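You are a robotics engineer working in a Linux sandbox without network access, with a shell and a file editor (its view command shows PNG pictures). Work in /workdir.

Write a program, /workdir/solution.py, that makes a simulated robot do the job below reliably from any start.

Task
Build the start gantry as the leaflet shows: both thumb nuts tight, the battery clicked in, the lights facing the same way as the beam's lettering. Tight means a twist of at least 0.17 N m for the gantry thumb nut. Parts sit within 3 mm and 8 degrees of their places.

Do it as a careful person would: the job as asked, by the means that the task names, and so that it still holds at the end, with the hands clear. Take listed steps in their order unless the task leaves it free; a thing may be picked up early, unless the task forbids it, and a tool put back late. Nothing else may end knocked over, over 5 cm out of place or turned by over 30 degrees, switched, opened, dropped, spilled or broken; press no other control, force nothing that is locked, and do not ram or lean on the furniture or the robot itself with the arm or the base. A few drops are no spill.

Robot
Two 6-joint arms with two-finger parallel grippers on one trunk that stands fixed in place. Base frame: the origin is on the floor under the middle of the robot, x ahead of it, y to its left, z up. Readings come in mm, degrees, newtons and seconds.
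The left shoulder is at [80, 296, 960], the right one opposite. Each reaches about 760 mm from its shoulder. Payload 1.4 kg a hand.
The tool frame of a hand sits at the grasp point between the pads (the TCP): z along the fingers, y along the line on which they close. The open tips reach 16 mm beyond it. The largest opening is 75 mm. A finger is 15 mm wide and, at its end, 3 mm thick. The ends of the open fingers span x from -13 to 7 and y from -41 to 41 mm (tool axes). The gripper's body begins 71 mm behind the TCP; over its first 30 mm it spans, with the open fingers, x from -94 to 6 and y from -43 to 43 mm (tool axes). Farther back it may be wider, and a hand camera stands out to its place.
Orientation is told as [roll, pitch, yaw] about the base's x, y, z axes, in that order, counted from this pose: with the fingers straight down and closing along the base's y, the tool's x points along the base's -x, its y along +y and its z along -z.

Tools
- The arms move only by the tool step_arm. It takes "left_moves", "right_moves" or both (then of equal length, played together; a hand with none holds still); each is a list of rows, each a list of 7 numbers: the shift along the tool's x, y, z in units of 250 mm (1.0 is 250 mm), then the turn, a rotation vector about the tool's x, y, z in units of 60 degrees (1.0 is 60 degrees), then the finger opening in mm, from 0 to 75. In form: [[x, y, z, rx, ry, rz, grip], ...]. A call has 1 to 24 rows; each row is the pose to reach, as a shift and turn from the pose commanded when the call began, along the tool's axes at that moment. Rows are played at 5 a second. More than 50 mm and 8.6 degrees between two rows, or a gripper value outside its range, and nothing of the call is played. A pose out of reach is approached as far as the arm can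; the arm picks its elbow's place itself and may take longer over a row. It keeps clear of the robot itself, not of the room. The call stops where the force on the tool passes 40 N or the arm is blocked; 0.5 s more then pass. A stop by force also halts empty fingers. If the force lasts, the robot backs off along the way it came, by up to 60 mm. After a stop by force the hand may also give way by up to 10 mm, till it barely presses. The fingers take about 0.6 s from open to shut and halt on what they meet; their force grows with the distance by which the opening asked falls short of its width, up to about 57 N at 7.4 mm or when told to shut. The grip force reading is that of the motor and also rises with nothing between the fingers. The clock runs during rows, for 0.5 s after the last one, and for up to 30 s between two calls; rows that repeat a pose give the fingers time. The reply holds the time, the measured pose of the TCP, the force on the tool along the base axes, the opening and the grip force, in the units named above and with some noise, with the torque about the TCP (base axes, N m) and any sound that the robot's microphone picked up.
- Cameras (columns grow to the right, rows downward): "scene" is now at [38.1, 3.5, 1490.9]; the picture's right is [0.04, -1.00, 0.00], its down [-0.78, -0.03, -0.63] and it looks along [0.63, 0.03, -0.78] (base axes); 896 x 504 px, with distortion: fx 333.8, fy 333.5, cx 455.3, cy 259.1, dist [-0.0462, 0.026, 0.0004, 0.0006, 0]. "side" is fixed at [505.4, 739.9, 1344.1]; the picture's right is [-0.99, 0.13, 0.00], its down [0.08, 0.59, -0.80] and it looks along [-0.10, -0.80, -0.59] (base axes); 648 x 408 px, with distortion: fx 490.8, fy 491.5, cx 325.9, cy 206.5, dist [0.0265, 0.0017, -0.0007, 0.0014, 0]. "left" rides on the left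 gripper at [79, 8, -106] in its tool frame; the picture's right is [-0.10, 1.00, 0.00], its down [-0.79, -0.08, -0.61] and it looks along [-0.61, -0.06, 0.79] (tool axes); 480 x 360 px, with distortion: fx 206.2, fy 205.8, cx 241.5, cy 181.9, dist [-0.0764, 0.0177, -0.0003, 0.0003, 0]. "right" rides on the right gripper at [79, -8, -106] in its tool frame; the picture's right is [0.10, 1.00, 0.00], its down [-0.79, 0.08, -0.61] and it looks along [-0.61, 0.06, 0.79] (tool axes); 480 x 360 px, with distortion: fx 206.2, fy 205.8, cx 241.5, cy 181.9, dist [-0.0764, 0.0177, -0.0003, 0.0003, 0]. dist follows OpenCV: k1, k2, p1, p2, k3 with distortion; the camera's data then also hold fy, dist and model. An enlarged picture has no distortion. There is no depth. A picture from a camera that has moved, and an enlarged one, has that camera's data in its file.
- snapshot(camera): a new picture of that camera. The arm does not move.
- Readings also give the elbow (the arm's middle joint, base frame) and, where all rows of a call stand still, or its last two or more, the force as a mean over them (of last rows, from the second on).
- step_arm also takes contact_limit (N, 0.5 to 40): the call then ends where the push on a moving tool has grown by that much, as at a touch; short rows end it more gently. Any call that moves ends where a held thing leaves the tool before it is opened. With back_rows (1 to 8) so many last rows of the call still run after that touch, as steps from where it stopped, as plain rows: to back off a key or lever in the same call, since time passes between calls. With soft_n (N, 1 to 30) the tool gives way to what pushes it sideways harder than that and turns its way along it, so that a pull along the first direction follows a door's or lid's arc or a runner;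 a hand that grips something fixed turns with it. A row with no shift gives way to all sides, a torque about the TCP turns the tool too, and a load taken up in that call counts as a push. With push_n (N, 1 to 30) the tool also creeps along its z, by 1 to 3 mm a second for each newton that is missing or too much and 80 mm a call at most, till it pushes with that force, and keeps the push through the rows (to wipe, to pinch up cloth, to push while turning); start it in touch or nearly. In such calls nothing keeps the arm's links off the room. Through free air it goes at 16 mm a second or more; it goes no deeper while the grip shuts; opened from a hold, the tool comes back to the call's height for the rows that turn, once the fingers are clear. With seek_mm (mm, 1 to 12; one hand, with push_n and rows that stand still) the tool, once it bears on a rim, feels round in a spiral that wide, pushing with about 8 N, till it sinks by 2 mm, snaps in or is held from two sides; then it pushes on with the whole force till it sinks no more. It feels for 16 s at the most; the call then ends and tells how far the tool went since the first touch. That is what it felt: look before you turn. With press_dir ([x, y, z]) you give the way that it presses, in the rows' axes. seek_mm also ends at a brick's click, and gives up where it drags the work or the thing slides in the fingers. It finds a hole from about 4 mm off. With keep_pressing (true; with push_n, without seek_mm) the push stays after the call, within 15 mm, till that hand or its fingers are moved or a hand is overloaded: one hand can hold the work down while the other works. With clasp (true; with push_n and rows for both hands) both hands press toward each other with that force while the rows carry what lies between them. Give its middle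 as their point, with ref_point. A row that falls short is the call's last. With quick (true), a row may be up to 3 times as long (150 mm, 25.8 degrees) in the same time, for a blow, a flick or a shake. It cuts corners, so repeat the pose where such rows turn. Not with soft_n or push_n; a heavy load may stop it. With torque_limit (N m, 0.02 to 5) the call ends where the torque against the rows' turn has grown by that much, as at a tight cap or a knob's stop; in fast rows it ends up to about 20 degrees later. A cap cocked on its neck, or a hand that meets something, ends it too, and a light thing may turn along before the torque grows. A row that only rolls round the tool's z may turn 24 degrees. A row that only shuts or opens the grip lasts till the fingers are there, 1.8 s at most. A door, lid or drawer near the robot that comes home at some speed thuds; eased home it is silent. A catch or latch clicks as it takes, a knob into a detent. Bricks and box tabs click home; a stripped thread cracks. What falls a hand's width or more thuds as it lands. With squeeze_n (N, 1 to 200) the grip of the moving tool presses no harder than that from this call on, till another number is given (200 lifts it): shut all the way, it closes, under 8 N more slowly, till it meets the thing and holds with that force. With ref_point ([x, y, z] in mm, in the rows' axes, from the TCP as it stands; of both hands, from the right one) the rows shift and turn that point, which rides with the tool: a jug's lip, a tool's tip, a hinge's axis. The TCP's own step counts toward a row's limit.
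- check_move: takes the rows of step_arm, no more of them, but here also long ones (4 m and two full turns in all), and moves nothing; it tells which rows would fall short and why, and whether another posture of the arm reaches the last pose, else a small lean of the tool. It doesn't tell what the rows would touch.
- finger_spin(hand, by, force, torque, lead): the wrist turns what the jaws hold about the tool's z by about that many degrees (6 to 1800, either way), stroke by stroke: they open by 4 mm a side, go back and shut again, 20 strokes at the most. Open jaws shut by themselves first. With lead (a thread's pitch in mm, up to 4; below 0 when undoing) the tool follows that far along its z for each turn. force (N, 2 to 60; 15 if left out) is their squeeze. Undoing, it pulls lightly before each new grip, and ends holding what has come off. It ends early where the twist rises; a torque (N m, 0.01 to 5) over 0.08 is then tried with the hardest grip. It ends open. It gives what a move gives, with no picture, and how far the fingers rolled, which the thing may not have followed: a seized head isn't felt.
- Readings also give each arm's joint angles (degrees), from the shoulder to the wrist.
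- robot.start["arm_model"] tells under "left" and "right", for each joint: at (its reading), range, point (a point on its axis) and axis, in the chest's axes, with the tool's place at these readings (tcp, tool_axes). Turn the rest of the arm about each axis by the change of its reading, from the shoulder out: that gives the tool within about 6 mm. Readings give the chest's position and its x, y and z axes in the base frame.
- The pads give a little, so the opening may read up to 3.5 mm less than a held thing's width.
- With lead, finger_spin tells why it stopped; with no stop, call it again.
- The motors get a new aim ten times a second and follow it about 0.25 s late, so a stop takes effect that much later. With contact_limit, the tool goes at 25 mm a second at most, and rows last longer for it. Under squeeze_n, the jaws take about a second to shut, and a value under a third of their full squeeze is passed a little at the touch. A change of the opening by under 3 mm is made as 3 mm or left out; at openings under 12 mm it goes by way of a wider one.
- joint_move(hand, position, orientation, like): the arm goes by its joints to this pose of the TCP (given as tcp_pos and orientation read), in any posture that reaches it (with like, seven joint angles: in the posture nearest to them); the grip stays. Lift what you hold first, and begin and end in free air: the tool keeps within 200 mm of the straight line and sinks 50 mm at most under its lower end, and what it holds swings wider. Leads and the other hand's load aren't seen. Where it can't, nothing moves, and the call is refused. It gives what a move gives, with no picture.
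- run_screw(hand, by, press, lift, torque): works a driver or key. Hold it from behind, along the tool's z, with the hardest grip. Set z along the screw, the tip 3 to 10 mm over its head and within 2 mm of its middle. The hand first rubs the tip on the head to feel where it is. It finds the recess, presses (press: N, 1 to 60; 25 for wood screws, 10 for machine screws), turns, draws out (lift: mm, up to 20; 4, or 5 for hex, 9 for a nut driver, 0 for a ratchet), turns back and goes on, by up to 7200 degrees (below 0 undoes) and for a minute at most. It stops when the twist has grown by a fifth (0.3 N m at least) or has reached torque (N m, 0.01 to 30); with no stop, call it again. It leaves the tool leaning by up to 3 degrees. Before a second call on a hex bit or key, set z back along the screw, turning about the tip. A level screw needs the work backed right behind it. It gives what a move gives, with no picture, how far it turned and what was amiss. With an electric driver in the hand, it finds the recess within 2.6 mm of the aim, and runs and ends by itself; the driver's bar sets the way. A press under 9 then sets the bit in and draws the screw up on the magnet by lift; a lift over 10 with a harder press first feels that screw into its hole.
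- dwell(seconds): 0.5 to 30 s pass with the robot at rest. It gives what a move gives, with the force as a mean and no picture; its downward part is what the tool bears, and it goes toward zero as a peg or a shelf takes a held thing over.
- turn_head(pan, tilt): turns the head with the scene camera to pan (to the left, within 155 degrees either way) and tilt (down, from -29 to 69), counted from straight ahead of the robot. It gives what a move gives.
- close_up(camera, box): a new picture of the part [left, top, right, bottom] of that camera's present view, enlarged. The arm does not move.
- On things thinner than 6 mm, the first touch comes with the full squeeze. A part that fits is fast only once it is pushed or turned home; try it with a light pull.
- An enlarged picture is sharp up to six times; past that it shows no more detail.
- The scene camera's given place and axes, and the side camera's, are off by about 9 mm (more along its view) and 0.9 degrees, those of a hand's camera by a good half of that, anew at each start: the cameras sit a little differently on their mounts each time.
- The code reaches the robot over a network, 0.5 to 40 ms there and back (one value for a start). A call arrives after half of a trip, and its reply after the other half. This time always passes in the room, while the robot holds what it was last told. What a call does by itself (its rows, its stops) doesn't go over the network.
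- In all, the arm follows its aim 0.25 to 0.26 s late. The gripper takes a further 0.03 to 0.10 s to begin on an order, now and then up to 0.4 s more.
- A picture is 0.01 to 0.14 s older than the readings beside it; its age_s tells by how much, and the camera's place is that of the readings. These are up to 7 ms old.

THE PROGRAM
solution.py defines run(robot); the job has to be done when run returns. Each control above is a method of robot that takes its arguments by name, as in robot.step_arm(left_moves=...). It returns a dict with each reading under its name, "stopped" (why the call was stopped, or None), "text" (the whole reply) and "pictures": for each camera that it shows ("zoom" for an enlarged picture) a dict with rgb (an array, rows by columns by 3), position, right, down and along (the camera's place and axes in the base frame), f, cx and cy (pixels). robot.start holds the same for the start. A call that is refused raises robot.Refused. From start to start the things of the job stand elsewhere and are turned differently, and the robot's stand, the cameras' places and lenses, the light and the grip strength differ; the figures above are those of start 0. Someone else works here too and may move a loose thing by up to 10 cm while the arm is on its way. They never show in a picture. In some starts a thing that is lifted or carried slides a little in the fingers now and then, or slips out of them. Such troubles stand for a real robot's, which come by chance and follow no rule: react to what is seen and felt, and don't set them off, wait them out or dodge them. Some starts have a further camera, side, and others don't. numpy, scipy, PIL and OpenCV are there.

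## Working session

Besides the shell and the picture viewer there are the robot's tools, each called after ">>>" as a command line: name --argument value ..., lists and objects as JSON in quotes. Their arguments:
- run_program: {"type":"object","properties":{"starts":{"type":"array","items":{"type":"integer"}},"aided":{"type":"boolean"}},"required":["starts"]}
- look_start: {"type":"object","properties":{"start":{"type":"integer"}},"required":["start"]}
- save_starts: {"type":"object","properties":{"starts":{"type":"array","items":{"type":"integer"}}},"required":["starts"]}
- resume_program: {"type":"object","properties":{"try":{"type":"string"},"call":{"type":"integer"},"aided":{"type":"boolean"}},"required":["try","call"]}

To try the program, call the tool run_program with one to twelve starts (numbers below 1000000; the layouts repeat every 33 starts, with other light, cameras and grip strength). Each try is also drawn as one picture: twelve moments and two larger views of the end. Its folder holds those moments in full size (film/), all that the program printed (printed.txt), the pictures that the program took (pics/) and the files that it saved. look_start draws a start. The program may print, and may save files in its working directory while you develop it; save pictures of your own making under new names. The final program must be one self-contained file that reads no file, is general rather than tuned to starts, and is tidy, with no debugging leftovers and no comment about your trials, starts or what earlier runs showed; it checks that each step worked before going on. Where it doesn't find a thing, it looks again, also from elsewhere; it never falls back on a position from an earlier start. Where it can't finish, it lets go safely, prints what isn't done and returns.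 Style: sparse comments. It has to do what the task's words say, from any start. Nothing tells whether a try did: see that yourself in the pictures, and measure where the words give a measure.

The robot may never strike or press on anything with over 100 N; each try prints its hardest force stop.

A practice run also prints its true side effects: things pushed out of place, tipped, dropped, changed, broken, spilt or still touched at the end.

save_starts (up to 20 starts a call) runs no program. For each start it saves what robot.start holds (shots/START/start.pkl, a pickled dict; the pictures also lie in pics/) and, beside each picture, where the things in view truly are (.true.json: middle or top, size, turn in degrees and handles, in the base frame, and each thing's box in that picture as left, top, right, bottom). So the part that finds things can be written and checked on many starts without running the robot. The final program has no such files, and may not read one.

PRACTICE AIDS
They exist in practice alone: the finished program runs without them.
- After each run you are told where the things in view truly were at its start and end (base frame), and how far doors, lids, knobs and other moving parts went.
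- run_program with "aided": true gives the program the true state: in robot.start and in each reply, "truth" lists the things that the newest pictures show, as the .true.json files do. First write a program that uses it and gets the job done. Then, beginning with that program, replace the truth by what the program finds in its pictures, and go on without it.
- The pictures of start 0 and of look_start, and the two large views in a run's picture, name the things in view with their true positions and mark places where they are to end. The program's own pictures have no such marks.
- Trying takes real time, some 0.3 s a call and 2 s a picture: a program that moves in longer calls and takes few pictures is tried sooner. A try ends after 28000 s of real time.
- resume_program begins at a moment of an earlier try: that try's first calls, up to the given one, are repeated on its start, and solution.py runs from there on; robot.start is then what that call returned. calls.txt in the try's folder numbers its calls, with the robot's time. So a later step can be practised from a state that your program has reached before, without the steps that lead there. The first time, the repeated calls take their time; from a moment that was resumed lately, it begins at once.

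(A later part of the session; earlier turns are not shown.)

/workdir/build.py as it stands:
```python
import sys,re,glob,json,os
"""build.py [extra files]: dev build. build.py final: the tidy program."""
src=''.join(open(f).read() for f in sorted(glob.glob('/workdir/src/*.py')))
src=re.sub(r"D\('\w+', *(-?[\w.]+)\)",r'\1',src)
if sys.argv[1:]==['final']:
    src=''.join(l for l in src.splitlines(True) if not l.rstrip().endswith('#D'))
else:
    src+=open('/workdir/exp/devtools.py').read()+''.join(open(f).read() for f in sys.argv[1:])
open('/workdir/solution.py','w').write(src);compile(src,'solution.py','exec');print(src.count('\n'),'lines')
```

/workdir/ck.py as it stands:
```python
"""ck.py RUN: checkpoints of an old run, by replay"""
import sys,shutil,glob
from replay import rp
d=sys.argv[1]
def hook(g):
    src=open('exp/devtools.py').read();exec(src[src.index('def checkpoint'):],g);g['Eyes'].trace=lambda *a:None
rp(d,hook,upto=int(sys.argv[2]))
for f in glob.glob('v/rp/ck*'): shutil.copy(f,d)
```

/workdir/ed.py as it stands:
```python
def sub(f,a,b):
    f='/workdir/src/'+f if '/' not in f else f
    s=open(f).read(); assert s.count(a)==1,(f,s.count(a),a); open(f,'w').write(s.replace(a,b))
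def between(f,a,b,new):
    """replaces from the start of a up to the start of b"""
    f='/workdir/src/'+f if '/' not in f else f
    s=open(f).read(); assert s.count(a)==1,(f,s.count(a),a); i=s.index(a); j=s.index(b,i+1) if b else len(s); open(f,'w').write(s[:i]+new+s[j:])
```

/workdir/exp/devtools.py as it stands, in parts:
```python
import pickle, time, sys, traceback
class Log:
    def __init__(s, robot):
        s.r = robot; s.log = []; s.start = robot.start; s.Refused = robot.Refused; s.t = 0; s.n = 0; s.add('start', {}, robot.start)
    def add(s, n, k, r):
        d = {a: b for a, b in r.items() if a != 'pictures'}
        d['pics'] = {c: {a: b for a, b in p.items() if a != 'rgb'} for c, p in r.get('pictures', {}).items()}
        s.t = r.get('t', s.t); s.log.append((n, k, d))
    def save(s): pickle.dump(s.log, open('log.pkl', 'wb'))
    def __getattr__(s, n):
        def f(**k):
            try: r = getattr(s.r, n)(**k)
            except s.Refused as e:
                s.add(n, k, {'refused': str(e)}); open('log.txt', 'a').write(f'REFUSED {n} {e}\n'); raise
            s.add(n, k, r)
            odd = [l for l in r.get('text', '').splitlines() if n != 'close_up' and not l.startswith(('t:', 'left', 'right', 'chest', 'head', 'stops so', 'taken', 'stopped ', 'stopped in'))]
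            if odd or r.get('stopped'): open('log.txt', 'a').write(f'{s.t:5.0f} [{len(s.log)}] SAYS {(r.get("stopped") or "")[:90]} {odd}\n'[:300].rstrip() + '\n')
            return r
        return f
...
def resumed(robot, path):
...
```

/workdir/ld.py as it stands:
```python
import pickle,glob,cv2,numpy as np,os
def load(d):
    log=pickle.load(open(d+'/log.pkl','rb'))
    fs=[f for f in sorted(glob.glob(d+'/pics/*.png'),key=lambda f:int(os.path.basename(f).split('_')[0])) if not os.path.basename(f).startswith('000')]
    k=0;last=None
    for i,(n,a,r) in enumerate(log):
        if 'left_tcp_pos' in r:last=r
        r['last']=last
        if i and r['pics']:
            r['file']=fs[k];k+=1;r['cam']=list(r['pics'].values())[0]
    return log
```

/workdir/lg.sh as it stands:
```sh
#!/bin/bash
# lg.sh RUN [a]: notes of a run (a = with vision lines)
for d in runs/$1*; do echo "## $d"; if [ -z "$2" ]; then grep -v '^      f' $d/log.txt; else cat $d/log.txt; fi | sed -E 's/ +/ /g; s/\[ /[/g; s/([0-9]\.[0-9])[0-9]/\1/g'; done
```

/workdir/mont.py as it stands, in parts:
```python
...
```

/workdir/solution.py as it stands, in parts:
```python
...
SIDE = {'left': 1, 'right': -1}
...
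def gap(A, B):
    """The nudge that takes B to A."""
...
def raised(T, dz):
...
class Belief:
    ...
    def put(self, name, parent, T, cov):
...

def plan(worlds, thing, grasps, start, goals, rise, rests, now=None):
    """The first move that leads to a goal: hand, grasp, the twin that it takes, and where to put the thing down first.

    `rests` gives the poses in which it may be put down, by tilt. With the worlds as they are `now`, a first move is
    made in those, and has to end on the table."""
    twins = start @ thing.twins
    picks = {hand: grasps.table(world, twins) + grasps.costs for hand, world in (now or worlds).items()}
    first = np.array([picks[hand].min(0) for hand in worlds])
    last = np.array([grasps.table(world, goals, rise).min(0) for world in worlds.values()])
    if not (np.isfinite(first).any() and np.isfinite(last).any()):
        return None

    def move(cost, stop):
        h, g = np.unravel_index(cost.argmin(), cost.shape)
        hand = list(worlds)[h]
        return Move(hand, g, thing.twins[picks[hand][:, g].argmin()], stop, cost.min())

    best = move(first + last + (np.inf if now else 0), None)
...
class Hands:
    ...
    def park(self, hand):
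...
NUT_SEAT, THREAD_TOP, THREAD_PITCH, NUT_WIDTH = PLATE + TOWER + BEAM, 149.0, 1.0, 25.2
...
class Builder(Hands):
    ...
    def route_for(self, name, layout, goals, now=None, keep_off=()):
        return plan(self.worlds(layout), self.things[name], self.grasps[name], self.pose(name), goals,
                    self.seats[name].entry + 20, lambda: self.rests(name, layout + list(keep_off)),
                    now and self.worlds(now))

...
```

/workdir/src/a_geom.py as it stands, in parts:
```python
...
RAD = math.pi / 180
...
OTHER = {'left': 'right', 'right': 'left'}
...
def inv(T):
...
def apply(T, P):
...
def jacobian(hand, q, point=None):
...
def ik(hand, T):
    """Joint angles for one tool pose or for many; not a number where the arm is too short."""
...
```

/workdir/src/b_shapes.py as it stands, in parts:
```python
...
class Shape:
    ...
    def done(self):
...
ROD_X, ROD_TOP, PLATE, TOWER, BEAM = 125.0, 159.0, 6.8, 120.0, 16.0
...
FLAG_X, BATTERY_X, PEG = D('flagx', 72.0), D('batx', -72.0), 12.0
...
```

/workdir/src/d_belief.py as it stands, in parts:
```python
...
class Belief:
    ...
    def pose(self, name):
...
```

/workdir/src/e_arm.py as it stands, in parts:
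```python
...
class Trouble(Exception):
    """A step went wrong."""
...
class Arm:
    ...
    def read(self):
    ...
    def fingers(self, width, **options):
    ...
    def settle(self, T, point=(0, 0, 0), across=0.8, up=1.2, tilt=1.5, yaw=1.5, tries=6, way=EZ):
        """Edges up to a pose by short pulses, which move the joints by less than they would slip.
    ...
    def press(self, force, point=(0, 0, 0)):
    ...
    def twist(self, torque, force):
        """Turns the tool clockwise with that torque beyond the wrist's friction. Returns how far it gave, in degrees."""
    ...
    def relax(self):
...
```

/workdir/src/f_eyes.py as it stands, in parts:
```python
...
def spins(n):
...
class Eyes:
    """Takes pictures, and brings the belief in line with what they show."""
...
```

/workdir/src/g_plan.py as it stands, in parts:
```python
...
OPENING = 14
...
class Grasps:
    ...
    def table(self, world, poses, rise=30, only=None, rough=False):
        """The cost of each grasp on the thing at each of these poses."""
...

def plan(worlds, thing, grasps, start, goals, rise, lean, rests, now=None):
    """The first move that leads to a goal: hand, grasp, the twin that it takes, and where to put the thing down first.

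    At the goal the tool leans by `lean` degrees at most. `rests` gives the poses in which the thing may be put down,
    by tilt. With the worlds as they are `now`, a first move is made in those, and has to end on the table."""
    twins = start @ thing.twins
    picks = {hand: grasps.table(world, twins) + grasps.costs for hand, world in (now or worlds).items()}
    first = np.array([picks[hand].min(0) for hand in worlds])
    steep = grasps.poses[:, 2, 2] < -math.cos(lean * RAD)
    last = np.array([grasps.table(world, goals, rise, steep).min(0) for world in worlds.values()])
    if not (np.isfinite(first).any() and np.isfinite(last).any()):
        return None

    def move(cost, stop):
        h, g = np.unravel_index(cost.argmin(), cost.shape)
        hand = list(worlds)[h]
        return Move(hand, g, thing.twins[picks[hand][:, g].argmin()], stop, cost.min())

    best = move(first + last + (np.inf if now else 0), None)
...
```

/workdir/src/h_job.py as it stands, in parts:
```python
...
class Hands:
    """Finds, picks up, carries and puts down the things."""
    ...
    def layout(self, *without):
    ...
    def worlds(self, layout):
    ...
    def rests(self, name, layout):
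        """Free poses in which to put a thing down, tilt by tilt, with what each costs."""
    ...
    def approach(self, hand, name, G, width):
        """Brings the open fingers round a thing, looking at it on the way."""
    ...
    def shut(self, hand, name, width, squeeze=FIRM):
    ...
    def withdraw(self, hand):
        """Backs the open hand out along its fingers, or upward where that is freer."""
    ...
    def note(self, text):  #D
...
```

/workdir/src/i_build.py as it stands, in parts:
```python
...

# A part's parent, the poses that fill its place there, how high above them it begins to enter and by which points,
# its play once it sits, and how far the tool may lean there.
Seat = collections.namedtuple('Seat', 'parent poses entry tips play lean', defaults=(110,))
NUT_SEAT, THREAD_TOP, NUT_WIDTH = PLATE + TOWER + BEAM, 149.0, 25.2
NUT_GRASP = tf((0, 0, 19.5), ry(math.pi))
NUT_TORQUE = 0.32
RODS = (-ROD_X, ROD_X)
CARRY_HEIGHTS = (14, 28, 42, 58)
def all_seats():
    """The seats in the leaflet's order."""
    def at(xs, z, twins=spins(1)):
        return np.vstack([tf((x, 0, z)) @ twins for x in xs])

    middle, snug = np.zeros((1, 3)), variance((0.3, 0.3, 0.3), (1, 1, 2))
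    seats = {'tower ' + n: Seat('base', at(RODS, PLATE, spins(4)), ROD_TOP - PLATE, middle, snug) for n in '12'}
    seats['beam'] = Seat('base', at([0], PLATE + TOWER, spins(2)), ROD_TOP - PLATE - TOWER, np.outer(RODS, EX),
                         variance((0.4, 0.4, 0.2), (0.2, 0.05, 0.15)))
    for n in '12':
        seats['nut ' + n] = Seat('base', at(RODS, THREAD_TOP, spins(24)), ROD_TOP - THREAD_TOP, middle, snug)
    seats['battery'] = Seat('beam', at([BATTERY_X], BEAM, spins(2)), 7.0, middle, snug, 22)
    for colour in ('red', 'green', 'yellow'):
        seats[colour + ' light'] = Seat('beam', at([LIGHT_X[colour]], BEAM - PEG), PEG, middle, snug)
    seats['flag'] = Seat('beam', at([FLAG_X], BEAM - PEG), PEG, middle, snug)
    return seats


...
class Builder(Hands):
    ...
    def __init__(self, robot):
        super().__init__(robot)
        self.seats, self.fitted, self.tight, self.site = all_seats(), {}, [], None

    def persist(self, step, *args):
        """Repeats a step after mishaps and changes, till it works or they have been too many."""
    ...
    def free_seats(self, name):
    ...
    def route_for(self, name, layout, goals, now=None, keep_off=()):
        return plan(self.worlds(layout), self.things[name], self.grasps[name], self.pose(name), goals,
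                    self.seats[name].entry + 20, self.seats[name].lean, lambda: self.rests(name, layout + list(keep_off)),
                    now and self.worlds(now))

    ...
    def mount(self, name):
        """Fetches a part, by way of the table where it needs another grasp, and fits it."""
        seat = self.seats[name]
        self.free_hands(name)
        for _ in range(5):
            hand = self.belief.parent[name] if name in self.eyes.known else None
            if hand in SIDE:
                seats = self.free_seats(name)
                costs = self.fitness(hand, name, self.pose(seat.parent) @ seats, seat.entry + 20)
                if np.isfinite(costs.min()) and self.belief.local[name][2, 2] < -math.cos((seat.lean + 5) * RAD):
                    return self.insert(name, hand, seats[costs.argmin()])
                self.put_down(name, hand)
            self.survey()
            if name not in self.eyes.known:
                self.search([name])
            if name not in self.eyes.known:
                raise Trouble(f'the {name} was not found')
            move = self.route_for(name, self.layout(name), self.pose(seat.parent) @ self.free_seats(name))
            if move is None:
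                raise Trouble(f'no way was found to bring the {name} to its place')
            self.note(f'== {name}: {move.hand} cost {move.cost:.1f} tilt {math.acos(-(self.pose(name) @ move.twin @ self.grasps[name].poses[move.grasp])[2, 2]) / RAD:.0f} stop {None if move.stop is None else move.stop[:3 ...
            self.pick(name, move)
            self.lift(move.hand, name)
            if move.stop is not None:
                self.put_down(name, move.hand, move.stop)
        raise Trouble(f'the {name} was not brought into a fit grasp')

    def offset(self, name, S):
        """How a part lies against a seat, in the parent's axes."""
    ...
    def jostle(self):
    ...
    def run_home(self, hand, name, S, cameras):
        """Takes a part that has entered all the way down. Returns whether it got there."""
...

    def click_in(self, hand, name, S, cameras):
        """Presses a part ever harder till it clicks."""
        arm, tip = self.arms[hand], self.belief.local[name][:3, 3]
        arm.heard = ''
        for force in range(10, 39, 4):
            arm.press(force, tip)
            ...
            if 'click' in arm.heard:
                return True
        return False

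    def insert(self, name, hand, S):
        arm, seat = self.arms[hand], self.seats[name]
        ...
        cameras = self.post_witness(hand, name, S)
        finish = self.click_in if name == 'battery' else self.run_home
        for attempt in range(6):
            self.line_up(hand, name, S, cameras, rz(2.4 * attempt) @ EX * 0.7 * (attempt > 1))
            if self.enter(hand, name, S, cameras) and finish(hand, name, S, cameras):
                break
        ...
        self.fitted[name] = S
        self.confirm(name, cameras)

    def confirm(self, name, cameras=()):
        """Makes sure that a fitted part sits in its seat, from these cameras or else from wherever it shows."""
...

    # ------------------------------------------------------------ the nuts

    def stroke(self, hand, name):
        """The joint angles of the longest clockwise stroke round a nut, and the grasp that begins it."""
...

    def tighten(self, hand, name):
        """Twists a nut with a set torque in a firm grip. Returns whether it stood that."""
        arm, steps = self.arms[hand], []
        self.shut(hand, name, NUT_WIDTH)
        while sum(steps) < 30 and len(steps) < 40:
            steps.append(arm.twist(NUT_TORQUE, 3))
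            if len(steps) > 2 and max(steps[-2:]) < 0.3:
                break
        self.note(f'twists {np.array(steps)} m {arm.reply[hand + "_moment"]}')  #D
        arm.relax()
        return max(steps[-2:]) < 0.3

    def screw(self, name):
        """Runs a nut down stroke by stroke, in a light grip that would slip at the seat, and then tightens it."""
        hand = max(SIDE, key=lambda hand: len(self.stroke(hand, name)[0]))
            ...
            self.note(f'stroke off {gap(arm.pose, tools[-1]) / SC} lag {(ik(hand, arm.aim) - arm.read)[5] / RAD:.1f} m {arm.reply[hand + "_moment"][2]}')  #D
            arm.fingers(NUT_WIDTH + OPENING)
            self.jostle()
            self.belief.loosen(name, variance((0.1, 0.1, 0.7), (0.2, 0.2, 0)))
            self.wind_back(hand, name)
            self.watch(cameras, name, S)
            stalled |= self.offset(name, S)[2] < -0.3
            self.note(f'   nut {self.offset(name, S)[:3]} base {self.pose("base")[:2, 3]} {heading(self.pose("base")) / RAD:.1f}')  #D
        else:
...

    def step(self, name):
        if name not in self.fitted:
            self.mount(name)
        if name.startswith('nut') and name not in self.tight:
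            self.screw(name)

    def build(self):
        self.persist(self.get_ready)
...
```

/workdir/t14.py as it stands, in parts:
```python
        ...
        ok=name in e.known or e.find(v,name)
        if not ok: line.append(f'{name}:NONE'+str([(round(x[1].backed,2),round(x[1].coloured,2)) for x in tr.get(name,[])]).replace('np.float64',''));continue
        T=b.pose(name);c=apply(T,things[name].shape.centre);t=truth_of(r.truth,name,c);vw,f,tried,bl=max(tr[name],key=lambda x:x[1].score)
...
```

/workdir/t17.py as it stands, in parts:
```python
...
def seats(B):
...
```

```bash
cd /workdir && sed -i 's/^class Log:/class Log:\n    before = 0/' exp/devtools.py && sed -i "s/src=open('exp\/devtools.py').read();/g['Log'].before=0;src=open('exp\/devtools.py').read();/" ck.py && python3 ck.py runs/016_start7 650; ls runs/016_start7/ck*
python3 - <<'E'
from ed import *
sub('i_build.py',"""            self.mount(name)
        if name.startswith""","""            self.mount(name)
        else:
            self.confirm(name)
        if name.startswith""")
sub('i_build.py',"""            stalled |= self.offset(name, S)[2] < -0.3
""","""            self.fitted[name] = raised(S, self.offset(name, S)[2])
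            stalled |= self.offset(name, S)[2] < -0.3
""")
E
cat > exp/e12.py <<'E'
def run(robot):
    r, j = resumed(robot, '/workdir/runs/016_start7/ck0510_screwnut2.pkl')
    S = {}
    for n in j.fitted:
        P = j.seats[n].poses; S[n] = P[np.argmin([np.linalg.norm(gap(p, j.belief.local[n]) * (1, 1, 1, 30, 30, 30)) for p in P])]
        if n == 'nut 1': S[n] = raised(S[n], NUT_SEAT - THREAD_TOP)
        j.belief.put(n, 'base', S[n], j.seats[n].play)
    j.fitted = S; j.tight = ['nut 1']
    try:
        for name in list(j.seats)[4:]: j.persist(j.step, name)
        for hand in SIDE: j.park(hand)
    except Trouble as e: print('GAVE UP', e)
    except Exception: print(traceback.format_exc()[-900:])
    r.save()
E
python3 build.py exp/e12.py; python3 -m pyflakes solution.py 2>&1 | head
```

```text
replay ended at 651 close_up
runs/016_start7/ck0000_get_ready.pkl
runs/016_start7/ck0044_make_room.pkl
runs/016_start7/ck0108_mounttower1.pkl
runs/016_start7/ck0150_mounttower2.pkl
runs/016_start7/ck0212_mountbeam.pkl
runs/016_start7/ck0265_mountnut1.pkl
runs/016_start7/ck0306_screwnut1.pkl
runs/016_start7/ck0444_mountnut2.pkl
runs/016_start7/ck0510_screwnut2.pkl
runs/016_start7/ck0646_mountbattery.pkl
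2577 lines
python3.13: No module named pyflakes
```

>>> resume_program --try "016_start7" --call 510

```text
start 7: the program ran to its end; ended at 964 s after 153 calls; force stops 0; side effects: none; picture: runs/017_start7/film.png
truly, at the start (base frame, mm): gantry base middle [452.0, 15.0, 820.0], turned -88.0 degrees; gantry beam middle [268.0, 172.0, 751.0], turned -90.0 degrees; truss tower middle [418.0, 280.0, 800.0], turned -79.0 degrees; truss tower middle [656.0, 235.0, 800.0], turned -91.0 degrees; red start light middle [475.0, -262.0, 760.0], turned 160.0 degrees; yellow start light middle [536.0, -51.0, 760.0], turned 79.0 degrees; green start light middle [344.0, 2.0, 760.0], turned 6.0 degrees; chequered flag middle [352.0, -37.0, 784.0], turned 175.0 degrees; gantry thumb nut middle [368.0, 163.0, 746.0], turned -70.0 degrees; gantry thumb nut middle [530.0, 136.0, 746.0], turned -145.0 degrees; block battery middle [407.0, 378.0, 749.0], turned 36.0 degrees; start gantry leaflet middle [653.0, -31.0, 883.0], turned -91.0 degrees
truly, at the end (base frame, mm): gantry base middle [431.0, -4.0, 820.0], turned -91.0 degrees; gantry beam middle [431.0, -4.0, 878.0], turned -91.0 degrees; truss tower middle [433.0, 121.0, 807.0], turned -91.0 degrees; truss tower middle [429.0, -129.0, 807.0], turned 179.0 degrees; red start light middle [475.0, -262.0, 760.0], turned 160.0 degrees; yellow start light middle [536.0, -51.0, 760.0], turned 79.0 degrees; green start light middle [344.0, 2.0, 760.0], turned 6.0 degrees; chequered flag middle [472.0, 334.0, 753.0], turned -180.0 degrees; gantry thumb nut middle [429.0, -129.0, 889.0], turned 103.0 degrees; gantry thumb nut middle [433.0, 121.0, 889.0], turned 142.0 degrees; block battery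 middle [407.0, 378.0, 749.0], turned 36.0 degrees; start gantry leaflet middle [652.0, -34.0, 883.0], turned -90.0 degrees
truly, parts that move: pedal bin lid turns from 0 (shut) to 94 (open) degrees: -0 at the start, -0 to -0 on the way, -0 at the end
GAVE UP no way was found to bring the battery to its place
```

```bash
cd /workdir && ./lg.sh 017 | cut -c1-200 | head -48; ls runs/017_start7/ck*; tail -2 runs/017_start7/calls.txt
```

```text
## runs/017_start7
 687 [3] seated True [-0.3 -0.3 1.2 -0.7 -0.2 -0.1]
 687 [3] == screw nut 2 right stroke 241.7999999999998
 706 [16] stroke off [-2.0 2.1 -1.5 -0.1 0.1 0.3] lag 1.1 m 0.0
 715 [21] nut [-0.4 0.0 5.8] base [434.2 -4.3] 89.8
 731 [26] stroke off [-2.2 2.6 -1.6 -0.0 0.2 0.8] lag 1.5 m 0.0
 740 [31] nut [-0.4 0.0 5.3] base [434.4 -4.8 ] 89.7
 754 [34] stroke off [-2.5 3.6 -2.6 0.0 0.2 0.7] lag 1.3 m 0.1
 763 [39] nut [-0.4 0.0 4.8] base [434.5 -4.9] 89.7
 778 [44] stroke off [-2.2 3.8 -2.2 0.1 0.2 0.9] lag 1.5 m 0.0
 787 [49] nut [-0.4 -0.0 4.1] base [434.5 -4.7] 89.7
 802 [53] stroke off [-1.9 4.1 -1.2 0.2 0.2 0.8] lag 1.5 m 0.0
 810 [58] nut [-0.4 -0.0 3.6] base [434.5 -4.9] 89.7
 824 [62] stroke off [-2.3 3.4 -2.6 0.2 0.2 0.5] lag 1.2 m 0.0
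 833 [67] nut [-0.4 -0.1 3.2] base [434.1 -4.9] 89.7
 848 [72] stroke off [-2.2 3.3 -2.3 -0.1 0.3 1.0] lag 1.6 m 0.1
 857 [77] nut [-0.4 -0.2 3.0] base [434.5 -5.3] 89.7
 870 [80] stroke off [-2.6 3.4 -1.8 0.2 0.2 0.8] lag 1.5 m 0.0
 879 [85] nut [-0.4 -0.2 2.5] base [434.6 -5.3] 89.6
 894 [90] stroke off [-2.6 3.4 -2.1 0.1 0.3 1.1] lag 1.8 m 0.0
 903 [95] nut [-0.4 -0.3 1.9] base [434.6 -5.4 ] 89.6
 911 [98] SAYS stopped in row 14 (right hand): the torque grew by the amount asked; the commanded pose is []
 912 [99] stopped stopped in row 14 (right hand): the torque grew by the amount 
 912 [99] stroke off [-1.6 2.9 -0.8 0.5 -0.1 149.9] lag 0.3 m 0.0
 916 [103] nut [-0.4 -0.4 1.6] base [434.5 -5.4] 89.6
 918 [104] width 24.2 of 25.2 force 60.0
 947 [130] twists [0.5 0.7 0.9 0.7 0.6 0.8 0.6 0.4 0.5 0.3 0.4 0.2 0.4 0.3 0.2 0.4 0.2 0.4 0.3 0.3 0.2 0.4 0.2 0.4 0.1 0.2] m [-0.0, 0.1, 0.3]
 951 [135] seated True [0.0 -0.0 0.9 0.0 -0.4 0.2]
 951 [136] TROUBLE no way was found to bring the battery to its place
 953 [139] TROUBLE no way was found to bring the battery to its place
 956 [142] TROUBLE no way was found to bring the battery to its place
 958 [145] TROUBLE no way was found to bring the battery to its place
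 960 [148] TROUBLE no way was found to bring the battery to its place
 962 [151] TROUBLE no way was found to bring the battery to its place
 964 [154] TROUBLE no way was found to bring the battery to its place
runs/017_start7/ck0510_stepnut2.pkl
runs/017_start7/ck0644_stepbattery.pkl
662 964.2 s step_arm
663 964.2 s close_up
```

```bash
cd /workdir && cat > exp/e13.py <<'E'
def run(robot):
    r, j = resumed(robot, '/workdir/runs/017_start7/ck0644_stepbattery.pkl')
    try:
        name, hand = 'nut 2', 'right'; arm = j.arms[hand]
        tools, path = j.stroke(hand, name)
        j.approach(hand, name, inv(j.pose(name)) @ tools[4], NUT_WIDTH + OPENING)
        j.note(f'free {np.array([arm.twist(.32, 0) for _ in range(5)])} m {arm.reply[hand + "_moment"]}')
        arm.settle(j.stroke(hand, name)[0][5], across=1.0, up=1.2, tilt=3, yaw=25, tries=3)
        j.shut(hand, name, NUT_WIDTH)
        for t in (.1, .2, .3, .4, .5, .65, .8, 1.0, 1.3):
            g = np.array([arm.twist(t, 3) for _ in range(8)])
            print(t, g, 'lag', round((ik(hand, arm.aim) - arm.read)[5] / RAD, 2), arm.reply[hand + '_moment'], arm.reply[hand + '_contact_force'], arm.heard)
            if arm.heard: break
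        arm.relax(); arm.fingers(40); j.withdraw(hand)
    except Trouble as e: print('GAVE UP', e)
    except Exception: print(traceback.format_exc()[-900:])
    r.save()
E
python3 build.py exp/e13.py
cat > st.py <<'E'
"""offline: a Builder from a checkpoint"""
from dev import *
exec(open('/workdir/exp/devtools.py').read())
Hands.note=lambda s,t:print(t)
Eyes.trace=lambda *a:None
class Dummy:
    start={};Refused=Exception
def state(p): return resumed(Dummy(),glob.glob(p)[0])[1]
E
cat > t23.py <<'E'
from st import *
j=state('runs/017_start7/ck0644*');name='battery';g=j.grasps[name];seat=j.seats[name]
W=j.worlds(j.layout(name));goals=j.pose('beam')@j.free_seats(name)
tilt=np.degrees(np.arccos(-g.poses[:,2,2]))
for h,w in W.items():
    c=g.table(w,goals,27).min(0);ok=np.isfinite(c);print(h,'goal tilts',sorted(set(tilt[ok].round())), 'all',sorted(set(tilt.round())))
    c=g.table(w,j.pose(name)[None]).min(0);ok=np.isfinite(c);print(h,'pick',sorted(set(tilt[ok].round())))
    for P,e in j.rests(name,j.layout(name)):
        c=g.table(w,P).min(0);print('  rest',P[0][2,:3].round(),len(P),sorted(set(tilt[np.isfinite(c)].round())))
print(goals[0][:3,3])
E
python3 t23.py | sed 's/np.float64//g; s/\.0)//g; s/(//g'
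```

```text
2580 lines
left goal tilts [15, 30, 45, 60, 75] all [0, 15, 30, 45, 60, 75, 90, 105, 120, 135, 150, 165, 180]
left pick [90, 105]
  rest [ 0. -1.  0.] 144 [60, 75, 90, 105, 120]
  rest [1. 0. 0.] 144 [45, 60, 75, 90, 105, 120, 135]
  rest [-1.  0.  0.] 144 [45, 60, 75, 90, 105, 120, 135]
  rest [0. 0. 1.] 144 [0, 15, 30, 45]
right goal tilts [30, 45, 60, 75, 90] all [0, 15, 30, 45, 60, 75, 90, 105, 120, 135, 150, 165, 180]
right pick []
  rest [ 0. -1.  0.] 144 [60, 75, 90, 105, 120]
  rest [1. 0. 0.] 144 [45, 60, 75, 90, 105, 120, 135]
  rest [-1.  0.  0.] 144 [45, 60, 75, 90, 105, 120, 135]
  rest [0. 0. 1.] 144 [0, 15, 30, 45]
[434.07  67.66 882.86]
```

>>> resume_program --try "017_start7" --call 644

```text
start 7: the program ran to its end; ended at 1049 s after 89 calls; force stops 0; side effects: none; picture: runs/018_start7/film.png
truly, at the start (base frame, mm): gantry base middle [452.0, 15.0, 820.0], turned -88.0 degrees; gantry beam middle [268.0, 172.0, 751.0], turned -90.0 degrees; truss tower middle [418.0, 280.0, 800.0], turned -79.0 degrees; truss tower middle [656.0, 235.0, 800.0], turned -91.0 degrees; red start light middle [475.0, -262.0, 760.0], turned 160.0 degrees; yellow start light middle [536.0, -51.0, 760.0], turned 79.0 degrees; green start light middle [344.0, 2.0, 760.0], turned 6.0 degrees; chequered flag middle [352.0, -37.0, 784.0], turned 175.0 degrees; gantry thumb nut middle [368.0, 163.0, 746.0], turned -70.0 degrees; gantry thumb nut middle [530.0, 136.0, 746.0], turned -145.0 degrees; block battery middle [407.0, 378.0, 749.0], turned 36.0 degrees; start gantry leaflet middle [653.0, -31.0, 883.0], turned -91.0 degrees
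truly, at the end (base frame, mm): gantry base middle [431.0, -4.0, 820.0], turned -91.0 degrees; gantry beam middle [431.0, -4.0, 878.0], turned -91.0 degrees; truss tower middle [433.0, 120.0, 807.0], turned -91.0 degrees; truss tower middle [428.0, -129.0, 807.0], turned 179.0 degrees; red start light middle [475.0, -262.0, 760.0], turned 160.0 degrees; yellow start light middle [536.0, -51.0, 760.0], turned 79.0 degrees; green start light middle [344.0, 2.0, 760.0], turned 6.0 degrees; chequered flag middle [472.0, 334.0, 753.0], turned -180.0 degrees; gantry thumb nut middle [429.0, -129.0, 889.0], turned 72.0 degrees; gantry thumb nut middle [433.0, 121.0, 889.0], turned 142.0 degrees; block battery middle [407.0, 378.0, 749.0], turned 36.0 degrees; start gantry leaflet middle [652.0, -34.0, 883.0], turned -90.0 degrees
0.1 [ 0.06  0.01 -0.   -0.   -0.    0.05 -0.   -0.  ] lag 1.64 [0.01, 0.26, 0.12] [-0.6, -1.3, 2.0] 
0.2 [0.04 0.05 0.04 0.1  0.09 0.1  0.19 0.01] lag 2.17 [-0.07, 0.21, 0.23] [-1.4, -1.2, 2.0] 
0.3 [0.2  0.23 0.15 0.14 0.26 0.14 0.19 0.2 ] lag 2.54 [-0.09, 0.21, 0.29] [-2.7, -2.5, 0.3] 
0.4 [0.39 0.2  0.39 0.24 0.35 0.24 0.29 0.3 ] lag 2.97 [-0.05, 0.19, 0.36] [-5.2, -4.4, -0.4] 
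0.5 [0.5  0.54 0.56 0.5  0.45 0.46 0.44 0.46] lag 3.35 [-0.06, 0.3, 0.46] [-5.7, -3.9, 0.1] 
0.65 [0.85 0.81 0.82 0.61 0.6  0.61 0.61 0.71] lag 3.85 [0.09, 0.18, 0.46] [-6.6, -5.6, -0.2] 
0.8 [1.33 1.43 1.36 1.05 1.06 0.62 0.86 0.71] lag 4.56 [0.15, 0.18, 0.56] [-6.5, -4.2, 0.6] 
1.0 [1.5  1.43 1.4  1.3  1.23 1.22 1.1  1.04] lag 5.2 [-0.01, -0.03, 0.67] [-8.4, -5.7, -0.6] 
1.3 [2.94 3.25 3.76 4.2  5.13 5.   3.1  2.36] lag 5.43 [0.12, 0.23, 0.75] [-7.5, -5.1, -0.4]
```

```bash
cd /workdir && grep free runs/018*/log.txt; python3 - <<'E'
from ld import load
l=load('/workdir/runs/018_start7')
for n,k,r in l[8:17]:
    if n=='step_arm': print(r['right_moment'],r['right_contact_force'],r['right_width'])
E
```

```text
  963 [13] free [1.94 2.09 1.99 1.92 1.9 ] m [-0.03, 0.0, 0.07]
[0.02, 0.01, 0.06] [-4.8, -2.7, -1.4] 39.0
[0.03, -0.04, 0.07] [-5.1, -3.2, -1.9] 39.0
[0.07, -0.06, 0.07] [-4.7, -2.2, -1.7] 39.0
[0.01, -0.04, 0.11] [-4.3, -3.5, -1.2] 39.0
[-0.03, 0.0, 0.07] [-4.9, -2.9, -2.4] 39.0
[0.01, -0.01, 0.02] [-1.9, -0.4, -0.9] 39.0
[0.04, -0.02, 0.02] [-1.6, -1.8, 0.2] 39.0
[-0.09, 0.18, 0.05] [0.3, 0.4, -0.6] 23.8
[0.02, 0.26, 0.14] [-1.4, -1.5, 2.6] 23.8
```

```bash
cd /workdir && python3 - <<'E'
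from ed import *
sub('g_plan.py',"rise, lean, rests, now=None):","rise, rests, now=None):")
sub('g_plan.py',"""    At the goal the tool leans by `lean` degrees at most. `rests` gives the poses in which the thing may be put down,
    by tilt. With the worlds as they are `now`, a first move is made in those, and has to end on the table.\"\"\"""","""    `rests` gives the poses in which it may be put down, by tilt. With the worlds as they are `now`, a first move is
    made in those, and has to end on the table.\"\"\"""")
sub('g_plan.py',"""    steep = grasps.poses[:, 2, 2] < -math.cos(lean * RAD)
    last = np.array([grasps.table(world, goals, rise, steep).min(0) for world in worlds.values()])
""","""    last = np.array([grasps.table(world, goals, rise).min(0) for world in worlds.values()])
""")
f='i_build.py'
sub(f,"entry + 20, self.seats[name].lean, lambda","entry + 20, lambda")
sub(f," and self.belief.local[name][2, 2] < -math.cos((seat.lean + 5) * RAD):",":")
sub(f,"""by which points,
# its play once it sits, and how far the tool may lean there.
Seat = collections.namedtuple('Seat', 'parent poses entry tips play lean', defaults=(110,))""","""by which points,
# and its play once it sits.
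Seat = collections.namedtuple('Seat', 'parent poses entry tips play')""")
sub(f,"NUT_TORQUE = 0.32\n","NUT_TORQUE, CONTACTS = 0.38, 2.5\n")
sub(f,"Seat('beam', at([BATTERY_X], BEAM, spins(2)), 7.0, middle, snug, 22)","Seat('beam', at([BATTERY_X], BEAM + CONTACTS, spins(2)), 7 - CONTACTS, middle, snug)")
between(f,"    def click_in(self","    def insert(self","")
sub(f,"        finish = self.click_in if name == 'battery' else self.run_home\n","")
sub(f,"and finish(hand,","and self.run_home(hand,")
sub(f,"    # ------------------------------------------------------------ the nuts","    # ------------------------------------------------------------ making parts fast")
between(f,"    def tighten(self","    def screw(self",'''    def tighten(self, hand, name):
        """Twists a nut harder and harder in a firm grip. Returns whether it stood the torque."""
        arm, turned, torques = self.arms[hand], 0.0, [0.0]
        self.shut(hand, name, NUT_WIDTH)
        for k in range(40):
            turned += arm.twist(min(0.42 + 0.015 * k, 0.8), 3)
            torques.append(arm.reply[hand + '_moment'][2])
            if min(torques[-2:]) > NUT_TORQUE or turned > (50 if max(torques) > 0.15 else 12):
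                break
        self.note(f'twists {np.array(torques)} turned {turned:.1f}')  #D
        arm.relax()
        return min(torques[-2:]) > NUT_TORQUE

''')
sub(f,"""        self.confirm(name, cameras)
        self.tight.append(name)
""","""        self.confirm(name, cameras)
""")
between(f,"    def step(self","    def build(self",'''    def click_in(self, name):
        """Takes a part that stands in its socket from above, where the wrist bears least, and presses till it clicks."""
        grasps, options = self.grasps[name], []
        for (hand, world), twin in itertools.product(self.worlds(self.layout(name)).items(), self.things[name].twins):
            T = self.pose(name) @ twin
            cost = grasps.table(world, [T], 10)[0] + grasps.costs
            options += [(cost[g] + abs(jacobian(hand, ik(hand, T @ grasps.poses[g]), T[:3, 3])[2, 3:]).max() / 15,
                         hand, twin @ grasps.poses[g], grasps.widths[g]) for g in np.nonzero(np.isfinite(cost))[0]]
        if not options:
            raise Trouble(f'no hand can press the {name}')
        cost, hand, G, width = min(options, key=lambda option: option[0])
        self.note(f'== click {hand} cost {cost:.1f} tilt {math.acos(-G[2, 2]) / RAD:.0f}')  #D
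        arm, S = self.arms[hand], self.fitted[name]
        self.park(OTHER[hand])
        self.approach(hand, name, G, width + OPENING)
        self.shut(hand, name, width)
        arm.heard, tip = '', apply(inv(arm.pose), self.pose(name)[:3, 3])
        for force in range(10, 40, 4):
            arm.press(force, tip)
            self.note(f'pressed {force} {apply(arm.pose, tip) - self.pose(name)[:3, 3]} {arm.reply[hand + "_contact_force"]}')  #D
            if 'click' in arm.heard:
                break
        arm.relax()
        self.let_go(hand)
        if 'click' not in arm.heard:
            raise Trouble(f'the {name} did not click')
        self.fitted[name] = raised(S, BEAM - S[2, 3])
        self.confirm(name, [hand + ' camera'])

    def let_go(self, hand):
        self.arms[hand].fingers(self.arms[hand].width + OPENING)
        self.jostle()
        self.withdraw(hand)

    def step(self, name):
        if name in self.fitted:
            self.confirm(name)
        else:
            self.mount(name)
        if name.startswith('nut'):
            self.screw(name)
        if name == 'battery':
            self.click_in(name)
        self.done.append(name)

''')
sub(f,"""        arm.fingers(NUT_WIDTH + OPENING)
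        self.jostle()
        self.withdraw(hand)
""","""        self.let_go(hand)
""")
sub(f,"self.fitted, self.tight, self.site","self.fitted, self.done, self.site")
sub('/workdir/exp/devtools.py',"'tight'","'done'")
E
cat > exp/e14.py <<'E'
CK, FIRST = '/workdir/runs/017_start7/ck0644_stepbattery.pkl', 'battery'
def run(robot):
    r, j = resumed(robot, CK)
    try:
        names = list(j.seats)
        for name in names[names.index(FIRST):]: j.persist(j.step, name)
        for hand in SIDE: j.park(hand)
    except Trouble as e: print('GAVE UP', e)
    except Exception: print(traceback.format_exc()[-900:])
    r.save()
E
python3 build.py exp/e14.py
```

```text
2595 lines
```

>>> resume_program --try "017_start7" --call 644

```text
start 7: the program ran to its end; ended at 1662 s after 1036 calls; force stops 0; side effects: gantry battery is still touched; picture: runs/019_start7/film.png
truly, at the start (base frame, mm): gantry base middle [452.0, 15.0, 820.0], turned -88.0 degrees; gantry beam middle [268.0, 172.0, 751.0], turned -90.0 degrees; truss tower middle [418.0, 280.0, 800.0], turned -79.0 degrees; truss tower middle [656.0, 235.0, 800.0], turned -91.0 degrees; red start light middle [475.0, -262.0, 760.0], turned 160.0 degrees; yellow start light middle [536.0, -51.0, 760.0], turned 79.0 degrees; green start light middle [344.0, 2.0, 760.0], turned 6.0 degrees; chequered flag middle [352.0, -37.0, 784.0], turned 175.0 degrees; gantry thumb nut middle [368.0, 163.0, 746.0], turned -70.0 degrees; gantry thumb nut middle [530.0, 136.0, 746.0], turned -145.0 degrees; block battery middle [407.0, 378.0, 749.0], turned 36.0 degrees; start gantry leaflet middle [653.0, -31.0, 883.0], turned -91.0 degrees
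truly, at the end (base frame, mm): gantry base middle [434.0, -4.0, 820.0], turned -91.0 degrees; gantry beam middle [434.0, -4.0, 879.0], turned -91.0 degrees; truss tower middle [436.0, 121.0, 807.0], turned -91.0 degrees; truss tower middle [431.0, -129.0, 807.0], turned 179.0 degrees; red start light middle [475.0, -262.0, 760.0], turned 160.0 degrees; yellow start light middle [536.0, -51.0, 760.0], turned 79.0 degrees; green start light middle [344.0, 2.0, 760.0], turned 6.0 degrees; chequered flag middle [472.0, 334.0, 753.0], turned -180.0 degrees; gantry thumb nut middle [432.0, -129.0, 890.0], turned 103.0 degrees; gantry thumb nut middle [437.0, 121.0, 889.0], turned 143.0 degrees; block battery middle [435.0, 67.0, 911.0], turned 89.0 degrees; start gantry leaflet middle [652.0, -34.0, 883.0], turned -90.0 degrees
truly, parts that move: pedal bin lid turns from 0 (shut) to 94 (open) degrees: -0 at the start, -0 to -0 on the way, -0 at the end
GAVE UP the battery did not go in
```

```bash
cd /workdir; ./lg.sh 019 a | cut -c1-150 | awk '/width/{n=0} {print}' | sed -n '12,75p'
```

```text
 f008 27 t983 left battery b0.8 c0.3 L244 [-0.5 -0.2 -0.7 0.1 0.5 -0.1]
 983 [28] == battery: left cost 2.1 tilt 15 stop None
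 f009 31 t990 left battery b0.8 c0.8 L243 [-0.3 0.4 -1.1 0.9 0.4 -0.1] id
 f010 31 t990 left battery b0.8 c0.8 L243 [-0.3 0.5 -0.5 0.4 0.1 -0.1]
 f011 34 t993 left battery b0.8 c0.7 L240 [0.7 -0.4 0.8 0.5 -0. -0.1]
 f012 36 t995 left battery b0.7 c0.3 L241 [-0.5 0.4 0.6 0.3 0.3 0.1]
 998 [39] width 25.3 of 26.0 force 59.8
 f013 41 t1000 left battery b0.7 c0.6 L241 [0.1 0.5 0.7 2.1 -0.1 -0.2]
 f014 44 t1006 left battery b0.7 c0.6 L235 [-0.4 0. 0.1 0.2 1.9 -0.2]
 f015 45 t1006 left beam b0.8 c0.9 L449 [1.5 1.2 -0.7 -0.3 -0. 0.5]
 1006 [45] witness merit 0.9 of 6 from [-85.2 -209.1 70.0]
 f016 47 t1010 right base b0.8 c0.7 L920 [3.1 0.4 -0.1 0.1 -0.6 -0.5]
 f017 50 t1012 left beam b0.7 c0.9 L589 [1.3 0.2 0.9 -0.1 -0.7 0.4]
 f018 50 t1012 left battery b0.6 c0.6 L205 [-0.3 0. 0.2 0.1 0.9 -0.2]
 f019 52 t1012 right beam b0.7 c0.5 L813 [0.3 0. 0.6 0.3 -0. 0. ]
 f020 52 t1012 right battery b0.7 c0.7 L89 [0.4 -0.1 0.5 -0.2 -3. -0.1]
 f021 60 t1018 left beam b0.7 c0.9 L578 [0.9 0.3 0.1 -0. -0.4 0.3]
 f022 60 t1018 left battery b0.6 c0.5 L208 [0.2 0. -0.5 0.1 0.9 -0.1]
 f023 62 t1018 right beam b0.7 c0.5 L790 [-0.2 0.1 -0.6 0.1 0. 0.1]
 f024 62 t1018 right battery b0.7 c0.8 L88 [-0.5 0.1 -0.1 0. -0.3 -0.1]
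 f025 70 t1024 left beam b0.7 c0.9 L549 [0.1 -0.2 -0.6 -0.1 -0.1 0.2]
 f026 70 t1024 left battery b0.6 c0.6 L210 [0. -0. -0.1 0. 0.4 -0.1]
 f027 72 t1024 right beam b0.6 c0.5 L781 [-0.5 -0. -0.7 0. -0. 0.1]
 f028 72 t1024 right battery b0.7 c0.8 L88 [-0.6 0. -0.4 0. -0.1 -0. ]
 f029 80 t1030 left beam b0.7 c0.9 L580 [0.6 -0.1 0.6 0. -0.3 0.2]
 f030 80 t1030 left battery b0.5 c0.5 L207 [0. -0. -0.1 0. 0.3 -0.1]
 f031 82 t1030 right beam b0.6 c0.5 L793 [-0.3 -0. -0.4 0. -0. 0. ]
 f032 82 t1030 right battery b0.7 c0.8 L89 [-0.3 0. -0.1 -0. -0.1 -0.1]
 1036 [88] aligned 3 [0.1 0.3 7.1 2.0 -0.6 -0.6] way [0.1 -0.1] sd [0.2 0.4 0.3 0.1 0.1 0.2]
 1037 [89] sunk [0.1 1.5 3.3 2.2 -0.6 -0.2]
 1042 [90] wiggled [0.0 1.3 2.3 2.1 -0.2 -0.5 ]
 f033 92 t1042 left beam b0.5 c0.8 L589 [1.2 -0.1 -0.7 0.3 0.1 -0.3]
 f034 92 t1042 left battery b0.5 c0.4 L201 [0.1 -0. -0.1 -0. 0.3 -0.1]
 f035 94 t1042 right beam b0.7 c0.5 L808 [0.4 -0.3 -0.5 -0.1 0.2 0. ]
 f036 94 t1042 right battery b0.7 c0.7 L63 [-0.6 0.2 0. 0. -0.1 0.1]
 1042 [94] seen [-1.0 0.7 2.4 2.2 -0.1 -0.4]
 f037 98 t1045 left beam b0.8 c0.9 L548 [0.6 0.8 0.1 0. -0.1 0.3]
 f038 98 t1045 left battery b0.6 c0.6 L233 [-0. -0. -0.2 0. 0.2 -0. ]
 f039 100 t1045 right beam b0.6 c0.5 L774 [-1.1 0.4 -0.7 -0. 0. 0. ]
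 f040 100 t1045 right battery b0.8 c0.8 L85 [-0.6 0.1 -0.6 -0.1 -0. 0.1]
 f041 104 t1047 left beam b0.8 c0.9 L556 [0.6 -0.6 0.9 -0.1 -0.1 0. ]
 f042 104 t1047 left battery b0.6 c0.6 L209 [0. -0. -0. -0. 0.1 -0. ]
 f043 106 t1047 right beam b0.6 c0.5 L791 [-0. 0.3 -0.3 -0.1 0. -0. ]
 f044 106 t1047 right battery b0.7 c0.8 L89 [-0.1 0.1 -0.1 -0. -0.1 0. ]
 f045 110 t1049 left beam b0.8 c0.9 L548 [0.5 0.1 0. 0.1 -0.1 0.1]
 f046 110 t1049 left battery b0.6 c0.6 L209 [0.1 -0. -0. -0. 0.1 -0. ]
 f047 112 t1049 right beam b0.6 c0.5 L788 [-0.1 0.2 -0.2 -0. 0. 0. ]
 f048 112 t1049 right battery b0.7 c0.8 L88 [-0.2 0.1 -0.1 -0. -0.1 0. ]
 1049 [112] aligned 2 [0.3 0.3 6.8 -0.1 0.2 -0.1] way [0.1 -0.1] sd [0.1 0.1 0.1 0.0 0.1 0.1]
 1051 [113] sunk [0.1 2.3 3.6 0.2 0.2 0.3]
 1056 [114] wiggled [-0.1 1.7 2.8 0.1 0.7 0.1]
 f049 116 t1056 left beam b0.8 c0.9 L587 [1.9 0. 0.2 0.1 -0.1 -0.1]
 f050 116 t1056 left battery b0.6 c0.6 L203 [0. -0. -0. -0. 0.1 -0. ]
 f051 118 t1056 right beam b0.6 c0.5 L825 [0.3 0.3 -0.2 -0. 0.2 0.2]
 f052 118 t1056 right battery b0.7 c0.7 L67 [-0.1 0. 0.1 -0. -0.1 0. ]
 1056 [118] seen [-0.0 0.1 2.7 0.1 0.6 0.1]
 f053 122 t1058 left beam b0.8 c0.9 L558 [0.1 0.6 0.5 0. -0.1 0.3]
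 f054 122 t1058 left battery b0.6 c0.6 L236 [0.5 -0.1 0.2 -0. -0. -0. ]
 f055 124 t1058 right beam b0.6 c0.5 L805 [-1.5 0.2 -0.5 0. -0. 0. ]
 f056 124 t1058 right battery b0.7 c0.8 L88 [-0.2 -0. -0.3 -0. -0. 0. ]
 f057 127 t1060 left beam b0.8 c0.9 L560 [0.6 -0.2 0.9 -0. -0.1 0. ]
 f058 127 t1060 left battery b0.6 c0.6 L209 [0. -0. -0. -0. 0.1 -0. ]
 f059 129 t1060 right beam b0.6 c0.5 L817 [-0. 0.1 -0.1 -0. 0. -0. ]
 f060 129 t1060 right battery b0.8 c0.8 L89 [-0.1 0. -0. -0. -0.1 0. ]
```

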